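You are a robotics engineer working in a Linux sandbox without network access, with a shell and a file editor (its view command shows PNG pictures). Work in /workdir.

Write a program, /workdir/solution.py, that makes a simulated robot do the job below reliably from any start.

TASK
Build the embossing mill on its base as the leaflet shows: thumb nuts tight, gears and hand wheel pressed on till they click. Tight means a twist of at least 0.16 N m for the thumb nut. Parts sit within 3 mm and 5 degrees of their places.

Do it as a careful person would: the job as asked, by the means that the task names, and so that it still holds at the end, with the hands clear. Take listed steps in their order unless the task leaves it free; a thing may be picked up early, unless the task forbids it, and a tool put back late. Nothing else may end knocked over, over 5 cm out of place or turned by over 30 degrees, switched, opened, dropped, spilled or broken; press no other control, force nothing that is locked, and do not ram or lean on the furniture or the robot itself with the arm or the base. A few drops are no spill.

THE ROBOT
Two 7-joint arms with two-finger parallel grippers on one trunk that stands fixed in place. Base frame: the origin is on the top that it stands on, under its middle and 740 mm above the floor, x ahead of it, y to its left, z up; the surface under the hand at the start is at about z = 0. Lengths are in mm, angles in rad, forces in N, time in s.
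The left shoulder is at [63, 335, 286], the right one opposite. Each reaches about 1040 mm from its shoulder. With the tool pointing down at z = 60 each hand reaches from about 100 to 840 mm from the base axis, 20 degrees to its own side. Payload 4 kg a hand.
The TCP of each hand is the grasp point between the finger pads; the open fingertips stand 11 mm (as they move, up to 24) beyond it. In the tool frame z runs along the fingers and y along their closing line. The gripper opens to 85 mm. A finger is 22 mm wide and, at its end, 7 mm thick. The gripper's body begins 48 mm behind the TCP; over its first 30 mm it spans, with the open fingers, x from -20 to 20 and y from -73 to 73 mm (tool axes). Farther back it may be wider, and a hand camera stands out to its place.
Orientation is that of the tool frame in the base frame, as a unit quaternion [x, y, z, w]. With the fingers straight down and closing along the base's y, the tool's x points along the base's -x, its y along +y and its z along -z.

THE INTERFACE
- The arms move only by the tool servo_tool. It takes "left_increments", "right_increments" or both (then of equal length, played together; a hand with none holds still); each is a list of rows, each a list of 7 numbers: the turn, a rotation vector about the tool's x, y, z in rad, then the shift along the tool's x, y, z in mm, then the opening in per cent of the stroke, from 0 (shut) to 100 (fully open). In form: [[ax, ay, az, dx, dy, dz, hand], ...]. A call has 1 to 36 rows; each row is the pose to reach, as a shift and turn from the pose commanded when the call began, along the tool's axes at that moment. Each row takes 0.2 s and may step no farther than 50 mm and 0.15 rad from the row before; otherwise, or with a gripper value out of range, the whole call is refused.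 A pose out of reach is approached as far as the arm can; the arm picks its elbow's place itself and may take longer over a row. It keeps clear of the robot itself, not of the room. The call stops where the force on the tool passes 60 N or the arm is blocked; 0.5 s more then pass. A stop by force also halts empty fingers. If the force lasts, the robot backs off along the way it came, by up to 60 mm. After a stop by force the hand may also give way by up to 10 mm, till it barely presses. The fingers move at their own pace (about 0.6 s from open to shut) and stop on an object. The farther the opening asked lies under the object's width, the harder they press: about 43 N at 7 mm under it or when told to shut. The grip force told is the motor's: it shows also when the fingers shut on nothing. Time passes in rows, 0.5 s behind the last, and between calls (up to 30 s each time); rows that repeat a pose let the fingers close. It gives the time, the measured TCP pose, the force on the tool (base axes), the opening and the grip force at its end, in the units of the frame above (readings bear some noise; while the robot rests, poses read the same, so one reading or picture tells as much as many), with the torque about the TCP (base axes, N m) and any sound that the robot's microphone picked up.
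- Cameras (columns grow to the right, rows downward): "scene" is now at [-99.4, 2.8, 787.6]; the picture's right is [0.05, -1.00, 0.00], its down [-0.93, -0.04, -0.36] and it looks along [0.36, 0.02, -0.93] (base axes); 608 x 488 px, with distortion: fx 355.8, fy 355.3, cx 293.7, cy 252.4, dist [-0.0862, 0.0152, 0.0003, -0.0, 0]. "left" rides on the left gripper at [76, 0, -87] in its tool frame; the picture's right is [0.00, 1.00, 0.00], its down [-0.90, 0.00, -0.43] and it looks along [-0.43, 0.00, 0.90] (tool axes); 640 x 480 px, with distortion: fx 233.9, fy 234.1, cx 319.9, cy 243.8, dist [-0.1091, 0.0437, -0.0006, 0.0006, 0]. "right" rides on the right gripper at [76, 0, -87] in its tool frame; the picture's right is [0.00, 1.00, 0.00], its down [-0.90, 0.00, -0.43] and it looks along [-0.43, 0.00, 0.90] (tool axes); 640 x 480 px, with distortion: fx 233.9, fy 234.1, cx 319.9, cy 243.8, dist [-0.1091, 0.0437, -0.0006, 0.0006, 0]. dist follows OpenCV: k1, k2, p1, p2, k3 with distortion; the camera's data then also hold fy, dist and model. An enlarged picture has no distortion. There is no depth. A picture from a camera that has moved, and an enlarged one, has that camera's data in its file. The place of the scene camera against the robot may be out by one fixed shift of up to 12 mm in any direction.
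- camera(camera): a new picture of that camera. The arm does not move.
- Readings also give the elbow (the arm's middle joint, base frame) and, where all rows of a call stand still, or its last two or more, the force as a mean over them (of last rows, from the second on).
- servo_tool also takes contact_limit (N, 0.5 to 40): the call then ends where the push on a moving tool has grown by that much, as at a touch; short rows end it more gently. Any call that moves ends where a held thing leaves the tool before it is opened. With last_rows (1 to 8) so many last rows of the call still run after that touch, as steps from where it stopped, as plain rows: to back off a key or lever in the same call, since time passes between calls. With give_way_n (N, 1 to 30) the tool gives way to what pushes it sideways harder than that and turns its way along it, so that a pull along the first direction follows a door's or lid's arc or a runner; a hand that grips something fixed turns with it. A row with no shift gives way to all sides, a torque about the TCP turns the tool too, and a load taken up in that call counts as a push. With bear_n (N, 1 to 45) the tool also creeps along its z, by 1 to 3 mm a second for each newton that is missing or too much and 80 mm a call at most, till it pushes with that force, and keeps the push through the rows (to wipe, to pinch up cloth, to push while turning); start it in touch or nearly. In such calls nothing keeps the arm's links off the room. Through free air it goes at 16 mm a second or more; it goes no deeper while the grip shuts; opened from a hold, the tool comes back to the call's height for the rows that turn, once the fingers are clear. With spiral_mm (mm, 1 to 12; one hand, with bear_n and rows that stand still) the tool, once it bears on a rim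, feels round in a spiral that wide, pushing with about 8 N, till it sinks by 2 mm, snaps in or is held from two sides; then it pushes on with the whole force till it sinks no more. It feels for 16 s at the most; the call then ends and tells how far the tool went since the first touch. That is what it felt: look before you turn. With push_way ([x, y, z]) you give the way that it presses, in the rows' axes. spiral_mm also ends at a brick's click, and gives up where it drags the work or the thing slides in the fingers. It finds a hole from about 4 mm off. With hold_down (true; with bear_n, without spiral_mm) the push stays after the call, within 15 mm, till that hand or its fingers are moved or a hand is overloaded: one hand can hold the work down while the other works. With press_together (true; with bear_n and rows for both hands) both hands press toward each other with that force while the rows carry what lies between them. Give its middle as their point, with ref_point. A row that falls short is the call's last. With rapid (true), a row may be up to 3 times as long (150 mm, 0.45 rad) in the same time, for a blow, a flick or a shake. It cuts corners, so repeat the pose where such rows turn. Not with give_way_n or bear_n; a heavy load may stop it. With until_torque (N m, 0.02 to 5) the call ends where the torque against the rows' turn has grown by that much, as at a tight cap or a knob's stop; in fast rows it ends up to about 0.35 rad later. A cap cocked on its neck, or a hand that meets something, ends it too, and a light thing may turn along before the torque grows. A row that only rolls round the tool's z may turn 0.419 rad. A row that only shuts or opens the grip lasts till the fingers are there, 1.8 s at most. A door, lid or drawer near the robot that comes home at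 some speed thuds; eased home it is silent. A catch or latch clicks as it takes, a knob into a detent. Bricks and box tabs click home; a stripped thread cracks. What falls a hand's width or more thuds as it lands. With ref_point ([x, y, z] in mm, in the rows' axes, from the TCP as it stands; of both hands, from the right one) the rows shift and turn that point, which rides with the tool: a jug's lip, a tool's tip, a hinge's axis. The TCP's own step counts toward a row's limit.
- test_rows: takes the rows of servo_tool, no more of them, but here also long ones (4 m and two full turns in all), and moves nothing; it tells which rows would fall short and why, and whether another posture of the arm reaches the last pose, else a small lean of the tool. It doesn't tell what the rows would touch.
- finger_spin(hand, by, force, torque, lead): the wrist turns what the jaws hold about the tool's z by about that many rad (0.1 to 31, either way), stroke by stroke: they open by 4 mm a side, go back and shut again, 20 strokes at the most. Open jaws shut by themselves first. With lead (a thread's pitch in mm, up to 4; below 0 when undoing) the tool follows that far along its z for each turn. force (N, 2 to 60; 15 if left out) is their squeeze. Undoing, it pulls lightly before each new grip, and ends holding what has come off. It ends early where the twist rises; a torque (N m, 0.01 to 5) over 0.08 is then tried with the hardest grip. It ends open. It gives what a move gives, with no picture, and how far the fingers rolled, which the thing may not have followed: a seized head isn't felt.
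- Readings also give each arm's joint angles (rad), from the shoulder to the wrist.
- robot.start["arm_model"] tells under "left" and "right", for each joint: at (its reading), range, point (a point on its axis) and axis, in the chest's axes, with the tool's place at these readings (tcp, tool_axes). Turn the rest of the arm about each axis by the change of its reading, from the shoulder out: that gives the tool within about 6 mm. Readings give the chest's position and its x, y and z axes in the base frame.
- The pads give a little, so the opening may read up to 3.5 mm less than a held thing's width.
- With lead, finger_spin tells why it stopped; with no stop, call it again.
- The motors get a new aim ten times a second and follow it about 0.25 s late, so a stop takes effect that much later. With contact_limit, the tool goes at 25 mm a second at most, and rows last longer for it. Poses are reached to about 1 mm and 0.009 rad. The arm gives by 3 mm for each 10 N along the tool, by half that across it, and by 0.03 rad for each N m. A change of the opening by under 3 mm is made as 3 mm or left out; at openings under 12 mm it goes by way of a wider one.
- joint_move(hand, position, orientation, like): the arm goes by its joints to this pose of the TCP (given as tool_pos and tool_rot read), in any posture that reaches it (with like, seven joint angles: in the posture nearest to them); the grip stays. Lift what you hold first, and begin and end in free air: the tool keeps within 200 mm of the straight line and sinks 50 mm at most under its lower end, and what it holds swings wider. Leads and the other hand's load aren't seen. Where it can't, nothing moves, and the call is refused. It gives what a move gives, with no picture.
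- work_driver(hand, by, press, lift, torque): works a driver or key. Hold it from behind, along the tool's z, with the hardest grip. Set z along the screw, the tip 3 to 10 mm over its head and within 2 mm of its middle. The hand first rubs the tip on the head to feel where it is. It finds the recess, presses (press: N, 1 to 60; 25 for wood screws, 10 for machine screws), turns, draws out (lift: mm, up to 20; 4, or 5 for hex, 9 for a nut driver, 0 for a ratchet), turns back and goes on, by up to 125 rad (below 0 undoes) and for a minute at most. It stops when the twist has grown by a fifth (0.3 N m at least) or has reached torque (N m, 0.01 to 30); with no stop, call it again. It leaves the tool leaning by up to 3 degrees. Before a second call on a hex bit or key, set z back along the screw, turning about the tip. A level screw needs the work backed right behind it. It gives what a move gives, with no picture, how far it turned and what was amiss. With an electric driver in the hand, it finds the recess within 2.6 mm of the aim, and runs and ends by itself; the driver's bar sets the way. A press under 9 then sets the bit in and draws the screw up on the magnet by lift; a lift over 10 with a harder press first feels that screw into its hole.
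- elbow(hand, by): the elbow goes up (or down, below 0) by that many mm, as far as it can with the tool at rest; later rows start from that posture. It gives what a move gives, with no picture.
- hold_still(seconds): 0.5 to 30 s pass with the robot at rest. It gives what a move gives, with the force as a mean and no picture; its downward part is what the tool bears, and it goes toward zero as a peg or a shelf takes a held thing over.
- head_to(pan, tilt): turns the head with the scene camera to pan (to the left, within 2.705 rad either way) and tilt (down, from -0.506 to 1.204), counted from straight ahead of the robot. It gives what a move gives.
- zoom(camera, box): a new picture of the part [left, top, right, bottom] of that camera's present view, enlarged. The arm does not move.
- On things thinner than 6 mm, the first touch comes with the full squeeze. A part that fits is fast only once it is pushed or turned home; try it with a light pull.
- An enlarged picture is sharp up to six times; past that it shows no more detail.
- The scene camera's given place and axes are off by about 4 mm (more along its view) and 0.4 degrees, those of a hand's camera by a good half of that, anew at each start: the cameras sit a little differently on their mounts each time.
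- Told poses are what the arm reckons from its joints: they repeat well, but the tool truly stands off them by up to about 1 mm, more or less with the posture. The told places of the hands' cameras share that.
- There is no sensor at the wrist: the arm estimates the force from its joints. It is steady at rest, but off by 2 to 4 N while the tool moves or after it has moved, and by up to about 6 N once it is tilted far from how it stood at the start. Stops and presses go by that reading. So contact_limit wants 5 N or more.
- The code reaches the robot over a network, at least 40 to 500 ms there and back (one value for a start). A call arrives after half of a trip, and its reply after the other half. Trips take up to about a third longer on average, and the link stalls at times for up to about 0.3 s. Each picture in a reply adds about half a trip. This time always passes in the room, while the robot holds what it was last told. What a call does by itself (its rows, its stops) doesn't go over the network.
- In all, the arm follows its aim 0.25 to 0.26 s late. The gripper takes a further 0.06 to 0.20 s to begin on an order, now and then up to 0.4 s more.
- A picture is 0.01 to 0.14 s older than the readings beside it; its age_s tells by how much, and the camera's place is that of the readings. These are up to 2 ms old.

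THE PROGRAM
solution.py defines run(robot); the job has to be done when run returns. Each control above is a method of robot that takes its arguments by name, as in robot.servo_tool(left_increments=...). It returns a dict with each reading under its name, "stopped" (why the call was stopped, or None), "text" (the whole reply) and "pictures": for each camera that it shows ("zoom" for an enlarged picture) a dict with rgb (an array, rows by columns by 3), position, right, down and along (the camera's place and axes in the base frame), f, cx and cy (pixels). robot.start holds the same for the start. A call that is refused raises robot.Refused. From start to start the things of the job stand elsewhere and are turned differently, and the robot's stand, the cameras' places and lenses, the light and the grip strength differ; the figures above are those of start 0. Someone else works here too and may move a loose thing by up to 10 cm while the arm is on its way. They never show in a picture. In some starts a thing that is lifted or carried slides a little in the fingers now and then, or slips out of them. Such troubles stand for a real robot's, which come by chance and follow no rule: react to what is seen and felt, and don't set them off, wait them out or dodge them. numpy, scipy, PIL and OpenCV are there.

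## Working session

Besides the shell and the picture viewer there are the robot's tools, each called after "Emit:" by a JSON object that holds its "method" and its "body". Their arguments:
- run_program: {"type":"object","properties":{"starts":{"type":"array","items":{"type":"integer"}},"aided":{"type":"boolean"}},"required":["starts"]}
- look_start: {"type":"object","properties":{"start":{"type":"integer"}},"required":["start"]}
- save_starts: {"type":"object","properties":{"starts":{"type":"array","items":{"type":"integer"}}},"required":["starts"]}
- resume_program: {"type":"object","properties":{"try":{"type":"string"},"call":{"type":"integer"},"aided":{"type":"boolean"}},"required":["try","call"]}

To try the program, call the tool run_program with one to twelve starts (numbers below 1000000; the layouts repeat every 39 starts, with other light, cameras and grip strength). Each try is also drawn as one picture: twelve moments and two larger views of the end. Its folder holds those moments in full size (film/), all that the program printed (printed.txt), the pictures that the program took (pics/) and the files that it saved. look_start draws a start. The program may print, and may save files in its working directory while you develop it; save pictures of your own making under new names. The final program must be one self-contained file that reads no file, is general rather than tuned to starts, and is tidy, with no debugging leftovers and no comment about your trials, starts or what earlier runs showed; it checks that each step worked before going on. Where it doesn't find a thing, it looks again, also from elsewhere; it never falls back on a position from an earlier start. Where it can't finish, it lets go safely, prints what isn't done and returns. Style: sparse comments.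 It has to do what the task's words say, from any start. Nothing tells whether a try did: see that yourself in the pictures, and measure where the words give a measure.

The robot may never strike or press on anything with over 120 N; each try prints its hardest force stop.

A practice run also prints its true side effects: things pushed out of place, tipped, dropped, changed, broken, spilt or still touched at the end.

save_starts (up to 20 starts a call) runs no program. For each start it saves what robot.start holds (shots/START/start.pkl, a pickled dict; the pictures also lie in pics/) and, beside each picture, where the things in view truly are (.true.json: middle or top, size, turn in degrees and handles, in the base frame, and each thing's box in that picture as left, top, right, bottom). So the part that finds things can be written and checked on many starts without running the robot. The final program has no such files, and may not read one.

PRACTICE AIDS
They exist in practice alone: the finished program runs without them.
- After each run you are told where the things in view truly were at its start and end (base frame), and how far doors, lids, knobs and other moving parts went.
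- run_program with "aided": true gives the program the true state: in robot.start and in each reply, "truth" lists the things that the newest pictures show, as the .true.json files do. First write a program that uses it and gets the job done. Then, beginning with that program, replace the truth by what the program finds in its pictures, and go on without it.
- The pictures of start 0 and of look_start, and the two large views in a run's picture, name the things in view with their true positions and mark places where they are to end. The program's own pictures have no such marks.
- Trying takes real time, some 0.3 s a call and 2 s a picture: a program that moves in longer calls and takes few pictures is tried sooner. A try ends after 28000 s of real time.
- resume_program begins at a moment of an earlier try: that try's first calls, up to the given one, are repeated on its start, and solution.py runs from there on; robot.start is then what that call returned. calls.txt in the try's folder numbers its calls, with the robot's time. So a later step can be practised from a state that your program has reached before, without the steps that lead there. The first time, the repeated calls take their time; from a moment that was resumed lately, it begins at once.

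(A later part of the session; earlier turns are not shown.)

```bash
cd /workdir; for d in runs/027*; do echo $d $(grep -o "^\[[0-9]* .*hardest press[^|]*" $d/log.txt | sed -e 's/ [0-9]*s r.*so far:/:/' | awk -F: '!s[$2]++' | tr '\n' ' ') last-before: $(grep -n "text:" $d/log.txt | grep -B1 -m1 "hardest" | head -1 | cut -c1-30); done; dev/l 027_start4 10000 200 | sed -n '/^\[33[2-9]/,/20 hand/p' | grep -v "choose\|update"
```

```text
runs/027_start0 last-before:
runs/027_start1 last-before:
runs/027_start10 last-before:
runs/027_start11 last-before:
runs/027_start17 last-before:
runs/027_start2 last-before:
runs/027_start30 last-before:
runs/027_start4 [375: 42 N last-before: 637:[354 1431s r2391] text:
runs/027_start5 last-before:
runs/027_start6 last-before:
runs/027_start7 last-before:
runs/027_start9 last-before:
[332 1385s r2268] sv right 3 {'bear_n': 24, 'push_way': ([-0., -0., 1.])} [299.2, -106.5, 93.9] gap 16.3 F [-1.9, -22.2, 3.1] err [ 0. 0. 0. -0. 0. -0.] 
[332 1385s r2268] text: right joints allow a turn about the tool's z of: [0.873, -6.283]
[332 1385s r2268] pressed 4.1 moment [ 0.48 -0.21 0.43]
[333 1386s r2280] sv right 3 {'bear_n': 35, 'push_way': ([-0., -0., 1.])} [299.5, -105.6, 94.6] gap 16.6 F [-3.6, -33.1, 5.1] err [ 0. 0. 0. -0. 0. -0.] HEARD snap
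[333 1386s r2280] text:  heard: snap
[333 1386s r2280] pressed 0.9 moment [ 0.56 -0.19 0.56]
[334 1387s r2290] sv right 2 {} [298.1, -106.1, 94.4] gap 15.9 F [0.4, 1.2, -1.0] err [-1.4 13.6 -0.2 -0. 0. -0. ] 
[335 1389s r2291] sv right 2 {'cl': 20} [299.8, -120.3, 94.6] gap 15.9 F [1.0, 2.4, -0.7] err [-1.2 12.9 -0.2 -0. 0. -0. ] 
[336 1389s r2292] offset ('yellow gear', 0.92, ([ 0.19, -0.24, -3.07, 0.21, 0.08, 0.42])) (0.9s)
[336 1389s r2292] RESULT True
[336 1389s r2292] CKPT p18 call 336
[336 1389s r2292] ===== 19 blue gear
[337 1402s r2317] sv right 29 {} [282.1, -139.0, 111.4] gap 55.9 F [0.1, -1.9, -0.5] err [-1.1 14. 0.4 -0.1 -0.1 -0.2] 
[339 1408s r2338] sv right 2 {} [282.1, -141.2, 41.4] gap 55.9 F [-0.8, -0.9, -0.1] err [-1.4 13.4 -0.1 -0.1 0.3 -0.3] 
[340 1410s r2339] sv right 1 {'cl': 9} [282.5, -140.8, 25.7] gap 55.9 F [-1.0, -0.7, 0.2] err [-1.5 13.3 -0.4 0.1 0.2 -0.2] 
[341 1411s r2340] sv right 1 {'cl': 40} [282.4, -140.9, 25.8] gap 39.2 F [-1.1, -0.6, 0.6] err [-1.6 13.2 -0.3 0.1 0.2 -0.2] 
[342 1411s r2341] sight_load 0.96 moved [ 0.22 0.29 -1.07] [-0.12 0.05 0.06] at [ 0.19 0.4 18.88]
[343 1418s r2350] sv right 33 {} [297.7, -145.6, 57.1] gap 39.2 F [1.3, 1.5, 0.1] err [-1.2 13.5 -0.5 -0.1 0.2 -0.2] 
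[344 1418s r2351] sight_load 0.95 moved [ 0.44 -0.5 0.57] [-0.11 0.16 -0.15] at [ 0.63 -0.1 19.45]
[345 1418s r2352] sight_seat (([ 0.46, -0.87, -1.21, 0.06, -0.04, 0.02]), 'part', ([-0.68, 1.14, 48.15, -0.05, -0. , 0.21])) (0.9s)
[346 1420s r2353] sv right 3 {} [298.4, -132.3, 55.6] gap 39.2 F [0.2, 0.2, -0.3] err [-1.2 13.7 -0.8 -0.1 -0. -0.2] 
[347 1422s r2367] sv right 10 {'cl': 8} [298.2, -97.6, 56.4] gap 39.2 F [0.8, 0.9, 0.0] err [-1.1 13.6 -0.4 -0.2 0.2 -0.2] 
[347 1422s r2367] advance (True, (0, 5, 4, 8), 'part', ([-0.07, 0.42, 0.15, -0.05, -0.04, -0.25])) (13.7s)
[348 1423s r2371] sv right 1 {'cl': 40} [298.2, -97.8, 56.4] gap 45.9 F [0.6, 0.9, -0.4] err [-1.1 13.4 -0.4 -0.1 0.3 -0.3] 
[349 1424s r2372] sv right 3 {} [298.1, -145.9, 56.4] gap 45.9 F [-0.7, 2.3, -1.2] err [-1.6 13.1 -0.3 -0. 0.2 -0.4] 
[350 1425s r2373] sv right 1 {} [297.8, -137.1, 47.3] gap 45.9 F [0.1, 0.8, -0.6] err [-1.6 13.6 -0.1 -0.1 0.2 -0.2] 
[351 1426s r2374] sv right 1 {'cl': 40} [297.6, -137.2, 47.2] gap 15.9 F [0.3, 0.7, -0.6] err [-1.8 13.5 -0.2 -0.1 0.3 -0.2] 
[352 1428s r2375] sv right 6 {'cl': 7} [298.2, -112.1, 46.6] gap 15.9 F [-1.1, -0.1, 0.1] err [-1.3 13. -0.7 -0.1 0.4 -0. ] 
[353 1430s r2382] sv right 3 {'bear_n': 24, 'push_way': ([0.18, 0. , 0.98])} [298.8, -107.8, 46.7] gap 16.3 F [-3.2, -22.8, 3.3] err [ 0. 0. 0. 0. 0. -0.] 
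[353 1430s r2382] text: right joints allow a turn about the tool's z of: [0.349, -5.76]
[353 1430s r2382] pressed 4.3 moment [ 0.37 -0.31 0.35]
[354 1431s r2391] sv right 3 {'bear_n': 35, 'push_way': ([0.17, 0. , 0.98])} [298.9, -106.6, 47.0] gap 16.6 F [-4.4, -32.6, 5.4] err [ 0. 0. 0. -0. 0. -0.] HEARD snap
[354 1431s r2391] text:  heard: snap
[354 1431s r2391] pressed 1.2 moment [ 0.51 -0.31 0.47]
[355 1432s r2397] sv right 2 {} [297.9, -124.0, 47.0] gap 15.9 F [0.3, 1.2, -0.4] err [-1.1 13.6 0. -0.2 0.1 0.1] 
[356 1433s r2398] sv right 2 {'cl': 20} [299.6, -138.2, 47.1] gap 15.9 F [-0.8, 1.7, -0.7] err [-0.4 13. 0.2 -0.4 0.1 0.1] 
[357 1433s r2399] offset ('blue gear', 0.89, ([ 0.47, 0.85, -1.83, 0.05, -0.16, -0.17])) (0.8s)
[357 1433s r2399] RESULT True
[357 1433s r2399] CKPT p19 call 357
[357 1433s r2399] ===== 20 hand wheel
```

```bash
cd /workdir && wc -l src/*.py && cat src/00_head.py src/10_shapes.py src/20_vision.py
```

```text
   70 src/00_head.py
  150 src/10_shapes.py
  117 src/20_vision.py
  133 src/30_parts.py
  134 src/40_detect.py
  154 src/50_arm.py
  184 src/60_world.py
  279 src/70_motion.py
  129 src/80_plan.py
  177 src/85_fit.py
  299 src/90_job.py
 1826 total
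"""Builds the embossing mill: finds each part, plans a grasp that also suits its seat, fits it and checks it."""
import collections
import copy
import functools
import itertools

import cv2
import numpy as np
from numpy import pi
from numpy.linalg import inv, norm
from scipy.optimize import least_squares
from scipy.spatial.transform import Rotation

X, Y, Z = np.eye(3)


class Trouble(Exception):
    """A step did not work; it may be tried again."""


class Hopeless(Exception):
    """Every way to go on has been tried."""


def frame(R=np.eye(3), p=(0, 0, 0)):
    T = np.eye(4)
    T[:3, :3], T[:3, 3] = R, p
    return T


def shift(*p):
    return frame(p=np.ravel(p))


def turn(vector):
    return frame(Rotation.from_rotvec(vector).as_matrix())


def nudge(x):
    return shift(x[:3]) @ turn(x[3:6])


def carry(T, points):
    return np.asarray(points, float) @ T[:3, :3].T + T[:3, 3]


def unit(v):
    return v / norm(v, axis=-1, keepdims=True)


def rotvec(T):
    return Rotation.from_matrix(T[..., :3, :3]).as_rotvec()


def angle(A, B):
    """By how much two poses are turned against each other."""
    return np.arccos(np.clip(((A[..., :3, :3] * B[..., :3, :3]).sum((-1, -2)) - 1) / 2, -1, 1))


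def apart(A, B):
    return norm(A[..., :3, 3] - B[..., :3, 3], axis=-1)


def between(A, B, t):
    return frame(A[:3, :3], A[:3, 3] + t * (B[:3, 3] - A[:3, 3])) @ turn(t * rotvec(inv(A) @ B))


def spaced(lo, hi, step):
    n = max(1, int(round((hi - lo) / step)))
    return lo + (np.arange(n) + 0.5) * (hi - lo) / n


# ---------------------------------------------------------------- shapes

class Solid:
    """A box, or a cylinder along one axis, given by its bounds."""

    def __init__(self, x, y, z, axis=None, edged=True, painted=True):
        self.lo, self.hi = np.array([v if np.ndim(v) else (-v, v) for v in (x, y, z)], float).T
        self.mid, self.half = (self.lo + self.hi) / 2, (self.hi - self.lo) / 2
        self.axis, self.edged, self.painted = axis, edged, painted
        if axis is not None:
            self.across = [(axis + 1) % 3, (axis + 2) % 3]
            self.radius = self.half[self.across[0]]

    def distance(self, points):
        d = [np.abs(points[..., i] - self.mid[i]) for i in range(3)]
        if self.axis is None:
            d = [v - h for v, h in zip(d, self.half)]
        else:
            d = [np.sqrt(sum(d[i] ** 2 for i in self.across)) - self.radius, d[self.axis] - self.half[self.axis]]
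        return np.sqrt(sum(np.maximum(v, 0) ** 2 for v in d)) + np.minimum(functools.reduce(np.maximum, d), 0)

    def hides(self, points, eye, grow):
        start, way = points - self.mid, eye - points + 1e-9
        a, b = (-self.half - grow - start) / way, (self.half + grow - start) / way
        enter, leave = np.maximum(np.minimum(a, b).max(1), 0), np.minimum(np.maximum(a, b).min(1), 1)
        if self.axis is not None:
            s, w = start[:, self.across], way[:, self.across]
            t = np.clip(-(s * w).sum(1) / (w * w).sum(1), enter, leave)
            return (enter < leave) & (norm(s + t[:, None] * w, axis=1) < self.radius + grow)
        return enter < leave

    def ring(self, angles):
        u, v = np.eye(3)[self.across]
        return np.outer(np.cos(angles), u) + np.outer(np.sin(angles), v)

    def corners(self):
        if self.axis is None:
            return self.mid + self.half * np.array(list(itertools.product((-1, 1), repeat=3)))
        rim = self.mid + self.radius * self.ring(spaced(0, 2 * pi, 0.3))
        along = np.eye(3)[self.axis] * self.half
        return np.vstack([rim - along, rim + along])

    def edges(self, step):
        if self.axis is None:
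            pairs = itertools.combinations(self.corners(), 2)
            return np.vstack([segment(a, b, step, 1.5) for a, b in pairs if np.count_nonzero(np.abs(a - b) > 1e-6) == 1])
        angles = spaced(0, 2 * pi, min(step / self.radius, 0.26))
        along = np.eye(3)[self.axis] * self.half
        return np.vstack([np.c_[self.mid + s * along + self.radius * self.ring(angles), self.ring(angles + pi / 2)] for s in (-1, 1)])

    def flanks(self, eye, step):
        d = (eye - self.mid)[self.across]
        if norm(d) < 1.05 * self.radius:
            return np.zeros((0, 6))
        angles = np.arctan2(d[1], d[0]) + np.array([-1, 1]) * np.arccos(self.radius / norm(d))
        along = np.eye(3)[self.axis] * self.half
        return np.vstack([segment(p - along, p + along, step, 0.7) for p in self.mid + self.radius * self.ring(angles)])

    def skin(self, step):
        grid = [np.linspace(a, b, int(np.ceil((b - a) / step)) + 1) for a, b in zip(self.lo, self.hi)]
        points = np.stack(np.meshgrid(*grid), -1).reshape(-1, 3)
        points = points[np.abs(self.distance(points)) < 1e-6]
        if self.axis is None:
            return points
        rim = self.radius * self.ring(spaced(0, 2 * pi, min(step / self.radius, 0.8)))
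        axis = self.mid + np.outer(grid[self.axis] - self.mid[self.axis], np.eye(3)[self.axis])
        return np.vstack([points, (axis[:, None] + rim).reshape(-1, 3)])


def rod(radius, z, x=0.0, y=0.0, **more):
    return Solid((x - radius, x + radius), (y - radius, y + radius), z, axis=2, **more)


def axle(radius, y, z=0.0, **more):
    return Solid(radius, y, (z - radius, z + radius), axis=1, **more)


def segment(a, b, step, trim=0.0):
    a, b = np.array(a, float), np.array(b, float)
    length = norm(b - a)
    trim = min(trim, length / 3)
    points = a + np.outer(spaced(trim, length - trim, step), (b - a) / length)
    return np.c_[points, np.tile((b - a) / length, (len(points), 1))]


def polygon(corners, step, trim=0.0):
    return np.vstack([segment(a, b, step, trim) for a, b in zip(corners, np.roll(corners, 1, 0))])


class Shape:
    """Solids less cuts, with the edges that a picture shows of them (rows of point and direction)."""

    def __init__(self, solids, cuts=(), lines=(), step=2.0):
        self.solids, self.cuts, self.step = solids, cuts, step
        edges = np.vstack([np.zeros((0, 6))] + [s.edges(step) for s in [*solids, *cuts] if s.edged])
        keep = np.abs(self.distance(edges[:, :3])) < 0.05
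        for cut in cuts:
            keep &= cut.distance(edges[:, :3]) > -0.05
            if cut.axis == 1:
                keep &= norm((edges[:, :3] - cut.mid)[:, cut.across], axis=1) > cut.radius - 0.05
        self.edges = np.vstack([edges[keep], *lines])
        self.corners = np.vstack([s.corners() for s in solids])
        self.box = Solid(*zip(self.corners.min(0), self.corners.max(0)))
        self.mid, self.radius = self.box.mid, norm(self.corners - self.box.mid, axis=1).max()

    def skin(self):
        return np.vstack([s.skin(np.clip(s.half.min() / 3, 4, 8)) for s in self.solids])

    def distance(self, points):
        return functools.reduce(np.minimum, (s.distance(points) for s in self.solids))

    def hides(self, points, eye, grow):
        hidden = self.box.hides(points, eye, grow + 0.2)
        if hidden.any():
            hidden[hidden] = np.any([s.hides(points[hidden], eye, grow) & (s.distance(eye) > 8) for s in self.solids], 0)
        return hidden

    def outline(self, eye):
        round_ones = [s.flanks(eye, self.step) for s in self.solids if s.edged and s.axis is not None]
        edges = np.vstack([self.edges, *round_ones])
        return edges[~self.hides(edges[:, :3], eye, -0.15)]


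def distances(points, obstacles, limit):
    """From each point to the nearest of the (shape, pose) obstacles, told up to the limit."""
    flat = np.ascontiguousarray(points.reshape(-1, 3).T)
    least, lo, hi = np.full(flat.shape[1], float(limit)), flat.min(1), flat.max(1)
    poses = np.array([pose for _, pose in obstacles]).reshape(-1, 4, 4)
    mids, halves = (np.array([getattr(shape.box, a) for shape, _ in obstacles]).reshape(-1, 3, 1) for a in ('mid', 'half'))
    centres, extents = poses[:, :3, 3] + (poses[:, :3, :3] @ mids)[..., 0], (np.abs(poses[:, :3, :3]) @ halves)[..., 0] + limit
    for i in np.flatnonzero(((centres + extents > lo) & (centres - extents < hi)).all(1)):
        local = poses[i, :3, :3].T @ (flat - poses[i, :3, 3:])
        x, y, z = np.abs(local - mids[i]) < halves[i] + limit
        near = np.flatnonzero(x & y & z)
        if len(near):
            least[near] = np.minimum(least[near], obstacles[i][0].distance(local[:, near].T))
    return least.reshape(points.shape[:-1])


def block(x, y, z, axis=None):
    return Shape([Solid(x, y, z, axis, edged=False)])


def strut(a, b, radius):
    z = unit(np.subtract(b, a))
    x = unit(np.cross(np.eye(3)[np.argmin(np.abs(z))], z))
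    return block(radius, radius, (0, norm(np.subtract(b, a))), 2), frame(np.c_[x, np.cross(z, x), z], a)


# ---------------------------------------------------------------- pictures

def camera_frame(picture):
    axes = np.array([picture['right'], picture['down'], picture['along']]).T
    return frame(Rotation.from_matrix(axes).as_matrix(), picture['position'])


class View:
    """An enlarged (so undistorted) picture, and the things known to stand in its way."""

    def __init__(self, picture, correction=np.eye(4), blockers=()):
        self.told = camera_frame(picture)
        self.pose = self.told @ correction
        self.f, self.centre = picture['f'], np.array([picture['cx'], picture['cy']])
        self.image = cv2.GaussianBlur(picture['rgb'].astype(np.float32), (0, 0), 0.8)
        self.size = np.array(self.image.shape[1::-1])
        self.blockers = list(blockers)

    @property
    def eye(self):
        return self.pose[:3, 3]

    def project(self, points):
        c = (points - self.eye) @ self.pose[:3, :3]
        return self.f * c[..., :2] / np.maximum(c[..., 2:], 1.0) + self.centre

    def ground(self, pixels, height):
        rays = ((pixels - self.centre) / self.f) @ self.pose[:3, :2].T + self.pose[:3, 2]
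        return self.eye + rays * (height - self.eye[2]) / np.minimum(rays[..., 2:], -0.02)

    def window(self, zoom, corner):
        part = copy.copy(self)
        part.f, part.centre = self.f * zoom, (self.centre + 0.5) * zoom - 0.5 - corner
        return part

    def sample(self, pixels):
        return cv2.remap(self.image, pixels.astype(np.float32), None, cv2.INTER_LINEAR, borderMode=cv2.BORDER_REPLICATE)

    def shows(self, points, others=()):
        pixels = self.project(points)
        seen = ((pixels > 3) & (pixels < self.size - 4)).all(1)
        for shape, pose in [*self.blockers, *others]:
            index = np.flatnonzero(seen)
            if len(index):
                local = inv(pose)
                seen[index] = ~shape.hides(carry(local, points[index]), carry(local, self.eye), 0.5)
        return seen


def find_edges(view, shape, pose, reach, others=()):
    """For each visible edge point: the picture's edge within reach (mm) across it, and how clear that is."""
    edges = shape.outline(carry(inv(pose), view.eye))
    edges = edges[view.shows(carry(pose, edges[:, :3]), others)]
    scale = view.f / norm(carry(pose, shape.mid) - view.eye)
    pixels = view.project(carry(pose, edges[:, :3]))
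    along = view.project(carry(pose, edges[:, :3] + 0.1 * edges[:, 3:])) - pixels
    keep = norm(along, axis=1) > 0.02 * scale
    points, pixels, along = edges[keep, :3], pixels[keep], unit(along[keep])
    normal = along[:, ::-1] * (1, -1)
    if not len(points):
        return points, normal, np.zeros(0), np.zeros(0), np.zeros(0), scale
    n = int(np.clip(np.ceil(reach * scale), 2, 60))
    offsets = np.arange(-n - 2, n + 3)
    across = pixels[:, None] + normal[:, None] * offsets[:, None]
    profile = np.mean([view.sample(across + k * along[:, None]) for k in (-1.5, 0, 1.5)], 0)
    slope = norm(profile[:, 2:] - profile[:, :-2], axis=2) / np.sqrt(profile[:, 1:-1].mean(2) / 128 + 0.1)
    before, here, after = slope[:, :-2], slope[:, 1:-1], slope[:, 2:]
    clear = np.where((here >= before) & (here > after), here ** 2 / (here ** 2 + 12.0 ** 2), 0)
    best = np.argmax(clear * np.exp(-(offsets[2:-2] / n) ** 2), 1)
    before, here, after, clear = (a[np.arange(len(best)), best] for a in (before, here, after, clear))
    offset = best - n + np.clip(0.5 * (after - before) / np.maximum(2 * here - before - after, 1e-6), -0.5, 0.5)
    return points, normal, (normal * pixels).sum(1) + offset, clear, offset, scale


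def align(views, shape, poses_of, sigma, reaches, others=()):
    """The parameters, spread by sigma about zero, for which poses_of lays the shape on the views' edges."""
    sigma = np.asarray(sigma, float)
    x = np.zeros(len(sigma))
    for reach in reaches:
        found = [find_edges(v, shape, T, reach, others) for v, T in zip(views, poses_of(x))]
        weight = np.concatenate([f[3] for f in found])
        if weight.sum() < 5:
            break
        width = np.concatenate([np.full(len(f[3]), max(0.3 * reach, 0.6 / f[5])) for f in found])

        def misses(x):
            return np.concatenate([((v.project(carry(T, f[0])) * f[1]).sum(1) - f[2]) / f[5]
                                   for v, T, f in zip(views, poses_of(x), found)]) / width

        miss = misses(x)
        J = np.stack([(misses(x + step) - miss) * 1e3 for step in np.diag(sigma) * 1e-3], 1)
        u = np.zeros(len(x))
        for _ in range(6):
            w = 0.3 * weight / (1 + (miss + J @ u) ** 2) ** 1.5
            u = -np.linalg.solve(J.T @ (J * w[:, None]) + np.eye(len(x)), J.T @ (w * miss) + x / sigma)
        x = x + u * sigma
    return x


def fit_pose(views, shape, pose, sigma, reaches, axes=np.eye(4), others=()):
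    """The pose moved onto the views' edges; sigma holds for shifts and turns along the given axes."""
    pivot = frame(axes[:3, :3], carry(pose, shape.mid))
    rest = inv(pivot) @ pose
    x = align(views, shape, lambda x: [pivot @ nudge(x) @ rest] * len(views), sigma, reaches, others)
    return pivot @ nudge(x) @ rest


def edge_score(view, shape, pose, others=()):
    """How much of the visible outline lies on edges, each direction counting alike, and what share of it is visible."""
    points, normal, _, clear, offset, scale = find_edges(view, shape, pose, 1.0, others)
    if len(points) < 8:
        return 0.0, 0.0
    on_edge = np.sqrt(clear) * np.exp(-(offset / max(0.6 * scale, 1.3)) ** 2)
    alike = ((normal @ normal.T) ** 8).mean(1)
    return np.average(on_edge, weights=1 / (alike + 0.1)), len(points) / len(shape.outline(carry(inv(pose), view.eye)))
```

```bash
cd /workdir && cat src/30_parts.py src/40_detect.py
```

```text
# ---------------------------------------------------------------- the kit
# Mill frame: origin under the middle of the base, x along the feed, y along the rollers, the gears at -y.

PLATE, POST_TOP, PEG_TOP, LOWER_AXIS, UPPER_AXIS, TOOTH = 14.0, 144.0, 34.0, 54.0, 94.0, 2 * pi / 22
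THREAD, PITCH, TWIST = 8.0, 1.25, 0.24
POSTS = [(x, y) for y in (70, -70) for x in (30, -30)]
TRIANGLE = np.array([[0, -94, PLATE], [8, -85, PLATE], [-8, -85, PLATE]])
HALF_TURN = [np.eye(4), turn(Z * pi)]


def rolls(axis, n):
    return [turn(axis * 2 * pi * k / n) for k in range(n)]


class Pinch:
    """Two opposite faces, or lines, that the pads can take: their middle, closing axis, width and extent."""

    def __init__(self, middle, axis, width, half, pose=np.eye(4)):
        grid = np.stack(np.meshgrid(*[spaced(-h, h, 1.5) for h in half]), -1).reshape(-1, 3)
        self.points, self.axis, self.width = carry(pose, grid + middle), pose[:3, :3] @ axis, width


def box_pinches(solid):
    return [Pinch(solid.mid, axis, 2 * solid.half @ axis, solid.half * (1 - axis)) for axis in np.eye(3) if solid.half @ axis < 36]


def disc_pinches(radius, z, flat):
    middle, half = Z * np.mean(z), (z[1] - z[0]) / 2
    across = [Pinch(middle, Y, 2 * radius, (flat, 0, half), T) for T in rolls(Z, 24)[:12]]
    return across + [Pinch(middle, Z, 2 * half, (0.7 * radius, 0.7 * radius, 0))]


class Kind:
    """A sort of part. twins: turns that leave it as good on its seat; rests: how it can lie: the usual way,
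    a quarter turn from it, the others; span: the turn after which it looks the same lying the usual way;
    entry: its way out of the seat until it is free;
    drop: how far above the seat it may be let go; bare: how far the fingertips stay above its underside."""

    def __init__(self, name, colour, shape, pinches=(), twins=HALF_TURN, rests=(), span=pi, entry=0.0, drop=0.0, trim='steel',
                 lookalikes=HALF_TURN[:1], bare=1.5):
        self.name, self.colour, self.trim, self.shape, self.pinches = name, colour, trim, shape, pinches
        self.twins, self.span, self.entry, self.drop, self.lookalikes, self.bare = twins, span, entry, drop, lookalikes, bare
        self.round, self.detail, self.rests = len(twins) > 20, shape, []
        for vector in [0 * Z, *rests]:
            T = turn(vector) @ shift(-shape.mid)
            self.rests.append(shift(0, 0, -carry(T, shape.corners)[:, 2].min()) @ T)

    def rest_of(self, pose):
        return int(np.argmax([max((rest @ T)[2, :3] @ pose[2, :3] for T in self.twins) for rest in self.rests]))

    def height(self, pose):
        return max(carry(pose, s.corners())[:, 2].max() for s in self.shape.solids if s.painted)


def bar(name, colour, height, grooves, flips, **more):
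    body = Solid(42, 10, (0, height))
    cuts = [rod(4.7, (0, height), x) for x in (-30, 30)] + [axle(6.3, 10, z) for z in grooves]
    lips = [segment((x, -10, z), (x, 10, z), 2, 1.5) for x in (-6.3, 6.3) for z in grooves]
    twins = HALF_TURN + [shift(0, 0, height) @ turn(X * pi) @ T for T in HALF_TURN if flips]
    rests = [Y * pi / 2, X * pi / 2] + [X * pi] * (not flips)
    return Kind(name, colour, Shape([body], cuts, lips), box_pinches(body), twins, rests, **more)


def roller(name, colour, end, **more):
    ends = [axle(6, (59, 83), painted=False), axle(6, (-83, -59), painted=False), axle(4.5, (-end, -83), painted=False)]
    leans = [turn(Y * a) for a in (0, 0.17, -0.17, 0.34, -0.34)]
    pinches = [Pinch(0 * X, X, 31.2, (0, 45, 0), T) for T in leans]
    return Kind(name, colour, Shape([axle(16.3, 59)] + ends), pinches, leans, span=2 * pi, lookalikes=HALF_TURN, **more)


def gear(name, colour, entry):
    angles = (np.arange(22)[:, None] * TOOTH + [-0.09, -0.035, 0.035, 0.09]).ravel()
    rim = np.tile([18, 21.5, 21.5, 18], 22)[:, None] * np.c_[np.cos(angles), np.sin(angles), 0 * angles]
    shape = Shape([rod(21.3, (0, 12), edged=False)], [rod(4.9, (0, 12))], [polygon(rim + Z * z, 2) for z in (0, 12)])
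    return Kind(name, colour, shape, disc_pinches(20.2, (0, 12), 4.5), rolls(Z, 22), [X * pi / 2], TOOTH, entry, lookalikes=rolls(Z, 44)[:2])


def base_shape():
    solids = [Solid(79.6, 94.6, (0, PLATE))]
    for x, y in POSTS:
        a, b = np.sign([x, y])
        solids += [rod(4, (PLATE, POST_TOP - 2), x, y, painted=False), rod(2.9, (POST_TOP - 2, POST_TOP), x, y, painted=False),
                   rod(4, (PLATE, PEG_TOP - 3), 50 * a, 36 * b, painted=False), rod(5, (PLATE, 16), 68 * a, 83 * b, painted=False)]
    return Shape(solids, step=3)


TABLE_TOP, TABLE_FOOT, HANDLE = Solid(27, 57, (48, 55)), Solid(14, 48, (0, 24)), Solid(8, 25, (8, 32), painted=False)
BASE = Kind('base', 'plate', base_shape())
LEAFLET = Shape([Solid((0, 25), 211, (0, 297), edged=False), Solid((25, 110), 150, (50, 200), edged=False)])
FEED_TABLE = Kind('feed table', 'grey', Shape([TABLE_TOP, Solid(6, 48, (24, 48)), TABLE_FOOT], step=3),
                  [box_pinches(TABLE_TOP)[0], box_pinches(TABLE_FOOT)[0], Pinch(27.5 * Z, Z, 55, (14, 28, 0))],
                  rests=[X * np.arctan(48 / 9), Y * np.arctan(48 / 13), X * pi], entry=PEG_TOP - PLATE, drop=2)
FEED_TABLE.detail = Shape([TABLE_TOP], lines=[segment((-22, y, 55), (22, y, 55), 7) for y in range(-50, 51, 10)], step=2.5)
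CHEEK = bar('side cheek', 'green', 40, [40], False, entry=POST_TOP - PLATE, drop=8)
WHITE_BEARING = bar('white bearing', 'white', 40, [0, 40], True, entry=POST_TOP - 54, drop=4)
BLACK_BEARING = bar('black bearing', 'black', 18, [0], False, entry=POST_TOP - 94, drop=12)
PAD = bar('pressure pad', 'red', 8, [], True, entry=POST_TOP - 112, drop=4)
PLAIN_ROLLER = roller('plain roller', 'steel', 113, entry=22, drop=22)
PATTERNED_ROLLER = roller('patterned roller', 'brass', 95, entry=16, drop=3)
BRIDGE = Kind('top bridge', 'green', Shape([Solid(42, 82, (0, 8)), HANDLE], [rod(4.7, (0, 8), x, y) for x, y in POSTS], step=3),
              box_pinches(HANDLE)[:1], entry=POST_TOP - 120, drop=2, trim='black')
NUT = Kind('thumb nut', 'brass', Shape([rod(12.8, (6, 18)), rod(10, (0, 6))], [rod(4.35, (0, 18))]),
           disc_pinches(12.8, (6, 18), 2), rolls(Z, 24), [X * pi / 2, X * pi], span=0.01, entry=POST_TOP - 128, bare=4.5)
YELLOW_GEAR, BLUE_GEAR = gear('yellow gear', 'yellow', 12), gear('blue gear', 'blue', 30)
WHEEL = Kind('hand wheel', 'pink', Shape([rod(28, (4, 18)), rod(9, (0, 4)), rod(3.7, (18, 24), 19, edged=False, painted=False),
                                          rod(6.8, (24, 40), 19, painted=False)], [rod(4.9, (0, 18))]),
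             disc_pinches(28, (4, 18), 3), rolls(Z, 24), [Y * pi / 2, Y * (pi + 0.5)], span=2 * pi, entry=18, trim='black')


def on_shaft(y, z):
    return shift(0, y, z) @ turn(X * pi / 2)


STEPS = [
    (FEED_TABLE, [shift(x, 0, PLATE) for x in (50, -50)]),
    (CHEEK, [shift(0, y, PLATE) for y in (70, -70)]),
    (PLAIN_ROLLER, [shift(0, 0, LOWER_AXIS)]),
    (WHITE_BEARING, [shift(0, y, 54) for y in (70, -70)]),
    (PATTERNED_ROLLER, [shift(0, 0, UPPER_AXIS)]),
    (BLACK_BEARING, [shift(0, y, 94) for y in (70, -70)]),
    (PAD, [shift(0, y, 112) for y in (70, -70)]),
    (BRIDGE, [shift(0, 0, 120)]),
    (NUT, [shift(x, y, 128) for x, y in POSTS]),
    (YELLOW_GEAR, [on_shaft(-83, UPPER_AXIS) @ turn(Z * TOOTH / 2)]),
    (BLUE_GEAR, [on_shaft(-83, LOWER_AXIS)]),
    (WHEEL, [on_shaft(-95, LOWER_AXIS)]),
]
CRADLE_HEIGHT = 6.0
CRADLE = Shape([Solid(54, y, (0, z), edged=False) for y, z in ((52, CRADLE_HEIGHT), ((34, 46), 9), ((-46, -34), 9))])
for cradled in (PLAIN_ROLLER, PATTERNED_ROLLER):
    cradled.rests = [shift(0, 0, 15.6 + CRADLE_HEIGHT), shift(0, 0, 15.6)]


# ---------------------------------------------------------------- finding things

# Ranges of lightness, redness and blueness, as logarithms of the ratio to the bench top's own colour.
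COLOURS = {
    'bench': ((-0.9, 0.3), (-0.05, 0.05), (-0.04, 0.05)),
    'white': ((0.15, 1.2), (0.07, 0.22), (-0.24, -0.09)),
    'grey': ((-0.25, 0.42), (0.09, 0.22), (-0.16, -0.04)),
    'steel': ((-0.35, 0.65), (0.09, 0.24), (-0.2, -0.04)),
    'black': ((-2.5, -0.2), (0.09, 0.25), (-0.18, -0.02)),
    'green': ((-0.9, 0.5), (-0.55, -0.15), (-0.3, -0.08)),
    'red': ((-1.8, 0.0), (0.75, 1.8), (-0.35, -0.03)),
    'brass': ((-0.9, 0.4), (0.22, 0.5), (-1.3, -0.5)),
    'yellow': ((-0.3, 0.7), (0.2, 0.55), (-1.9, -0.6)),
    'blue': ((-1.2, 0.0), (-0.7, -0.15), (0.22, 0.8)),
    'pink': ((-0.9, 0.3), (0.5, 1.1), (0.03, 0.4)),
}


def shades(rgb):
    log = np.log(rgb + 8)
    return np.stack([log[..., 1], log[..., 0] - log[..., 1], log[..., 2] - log[..., 1]], -1)


def paint(mask, view, corners, value):
    if (carry(inv(view.pose), corners)[:, 2] > 5).any():
        pixels = np.clip(view.project(corners), -2e4, 2e4)
        cv2.fillConvexPoly(mask, cv2.convexHull(np.round(pixels * 4).astype(np.int32)), value, shift=2)


class Colours:
    """Tells for each pixel of a view how well it goes with each colour."""

    def __init__(self, view, over_bench):
        self.view, self.over_bench, self.masks = view, over_bench, {}
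        shade = shades(view.image)
        some = shade[self.free(0) > 0][::7] if self.free(0).sum() > 500 else shade[::5, ::5].reshape(-1, 3)
        blueness = some[:, 2] - some[:, 1]
        shade -= np.median(some[blueness >= min(np.median(blueness), np.percentile(blueness, 85) - 0.05)], 0)
        miss = {}
        for name, ranges in COLOURS.items():
            lo, hi = np.array(ranges, np.float32).T
            off = np.maximum(np.maximum(lo - shade, shade - hi), 0) / np.float32([0.12, 0.035, 0.035])
            miss[name] = norm(off, axis=-1)
        least = np.min(list(miss.values()), 0)
        self.fits = {name: np.exp(-(m - least) ** 2) for name, m in miss.items()}
        self.fits['plate'], self.fits['white'] = self.fits['white'], self.fits['white'] * self.paler(shade)

    def paler(self, shade):
        """How clearly each pixel is paler than the bench round it, which glare can bleach too."""
        pale = np.clip(128 + 150 * (shade @ np.float32([1, 1, -1])) * self.free(0), 0, 255)
        zoom = 0.15 * norm(self.view.ground(self.view.size / 2, 0) - self.view.eye) / self.view.f
        small = cv2.resize(np.uint8(pale), tuple(np.clip(self.view.size * zoom, 4, 300).astype(int)), interpolation=cv2.INTER_AREA)
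        around = cv2.resize(cv2.medianBlur(small, 15), tuple(self.view.size))
        return np.where(self.free(0) > 0, np.clip((pale - around) / 12, 0, 1), 1)

    def free(self, height):
        """The pixels through which a thing of this height on the bench could be seen."""
        level = int(np.ceil(height / 20)) * 20
        if level not in self.masks:
            pixels = np.stack(np.meshgrid(*[spaced(4, n - 5, 5) for n in self.view.size]), -1)
            points = self.view.ground(pixels.reshape(-1, 2), level)
            seen = self.over_bench(points)
            seen[seen] = self.view.shows(points[seen])
            self.masks[level] = cv2.resize(np.float32(seen.reshape(pixels.shape[:2])), tuple(self.view.size), interpolation=cv2.INTER_NEAREST)
        return self.masks[level]

    def layers(self, kind, free):
        return cv2.merge([self.fits[kind.colour], free, free * (1 - self.fits[kind.trim])])

    def stencil(self, shape, pose, zoom, corner, size):
        """Weights over the painted faces, the bare ends and the band round the outline, in a window of the shrunken view."""
        window = self.view.window(zoom, corner)
        faces, whole = np.zeros((2, size, size), np.uint8)
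        for solid in sorted(shape.solids, key=lambda s: carry(pose, s.mid)[2]):
            corners = carry(pose, solid.corners())
            paint(whole, window, corners, 1)
            paint(faces, window, corners, int(solid.painted))
            if solid.painted:
                on_side = solid.axis is not None and abs(pose[2, solid.axis]) < 0.7
                paint(faces, window, corners[(corners[:, 2] > corners[:, 2].max() - 3) | on_side], 4)
        band = cv2.dilate(whole, np.ones((7, 7), np.uint8)) - whole
        return [np.float32(m / max(m.sum(), 1)) for m in (faces, whole * (faces == 0), band)]

    def matches(self, kind, rest, near, reach):
        """Poses in which the part, lying in this rest, would explain the patches of its colour; the best first."""
        view, shape = self.view, kind.shape
        middle, free = carry(rest, shape.mid), self.free(kind.height(rest))
        span = 2 * pi if kind.rest_of(rest) else kind.span
        zoom = min(1.0, norm(near - view.eye) / view.f / np.clip(shape.radius / 30, 1.0, 2.5))
        layers = cv2.resize(self.layers(kind, free), None, fx=zoom, fy=zoom, interpolation=cv2.INTER_AREA)
        rows, columns = np.nonzero(cv2.blur(layers[..., 0] * layers[..., 1], (5, 5)) > 0.8)
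        spots = view.ground((np.c_[columns, rows] + 0.5) / zoom - 0.5, middle[2])
        spots = spots[norm(spots[:, :2] - near[:2], axis=1) < reach]
        cell, yaws, found = max(50.0, shape.radius), spaced(0, span, max(0.1, 8 / shape.radius)), []
        while len(spots):
            spot = spots[norm(spots - spots[0], axis=1) < cell].mean(0)
            spots = spots[1:][norm(spots[1:] - spot, axis=1) > cell]
            scale = zoom * view.f / ((spot - view.eye) @ view.pose[:3, 2])
            half, play = int(1.3 * shape.radius * scale) + 6, int(cell * scale)
            corner = np.round((view.project(spot) + 0.5) * zoom - 0.5).astype(int) - half
            hit, seen, wrong = cv2.split(cv2.warpAffine(layers, np.c_[np.eye(2), play - corner], (2 * (half + play) + 1,) * 2))
            hit = hit * seen + (0.2 + 0.5 * hit) * (1 - seen)
            scores = []
            for yaw in yaws:
                faces, ends, band = self.stencil(shape, shift(spot * (1, 1, 0)) @ turn(Z * yaw) @ rest, zoom, corner, 2 * half + 1)
                score = cv2.matchTemplate(hit, faces - band, cv2.TM_CCORR)
                scores.append(score - 0.3 * cv2.matchTemplate(wrong, ends, cv2.TM_CCORR) if ends.any() else score)
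            best, which = np.max(scores, 0), np.argmax(scores, 0)
            while best.max() > 0.25:
                row, column = np.unravel_index(best.argmax(), best.shape)
                place = view.ground(view.project(spot) + (np.array([column, row]) - play) / zoom, middle[2])
                found.append((best[row, column], place, yaws[which[row, column]]))
                cv2.circle(best, (int(column), int(row)), int(max(20, 0.6 * shape.radius) * scale), 0, -1)
        distinct = []
        for score, place, yaw in sorted(found, key=lambda f: -f[0]):
            if all(norm(place - other) > max(20, 0.6 * shape.radius) for _, other, _ in distinct):
                distinct.append((score, place, yaw))
        return [(score, shift(place * (1, 1, 0)) @ turn(Z * yaw) @ rest) for score, place, yaw in distinct]

    def score(self, kind, pose):
        """How well the colour fills the outline and stops at it, and the share of the part that is in sight."""
        view, shape = self.view, kind.shape
        spot, free = carry(pose, shape.mid), self.free(kind.height(pose))
        zoom = min(1.0, norm(spot - view.eye) / view.f / 1.2)
        half = int(1.3 * shape.radius * zoom * view.f / max((spot - view.eye) @ view.pose[:3, 2], 60)) + 6
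        corner = np.round((view.project(spot) + 0.5) * zoom - 0.5).astype(int) - half
        faces, ends, band = self.stencil(shape, pose, zoom, corner, 2 * half + 1)
        M = np.c_[zoom * np.eye(2), (zoom - 1) / 2 - corner]
        hit, seen, wrong = cv2.split(cv2.warpAffine(self.layers(kind, free), M, faces.shape))
        share = (seen * faces).sum()
        inside, outside = (hit * seen * faces).sum() / max(share, 0.01), (hit * (0.6 + 0.4 * seen) * band).sum()
        return inside - outside - 0.3 * (wrong * ends).sum(), share
```

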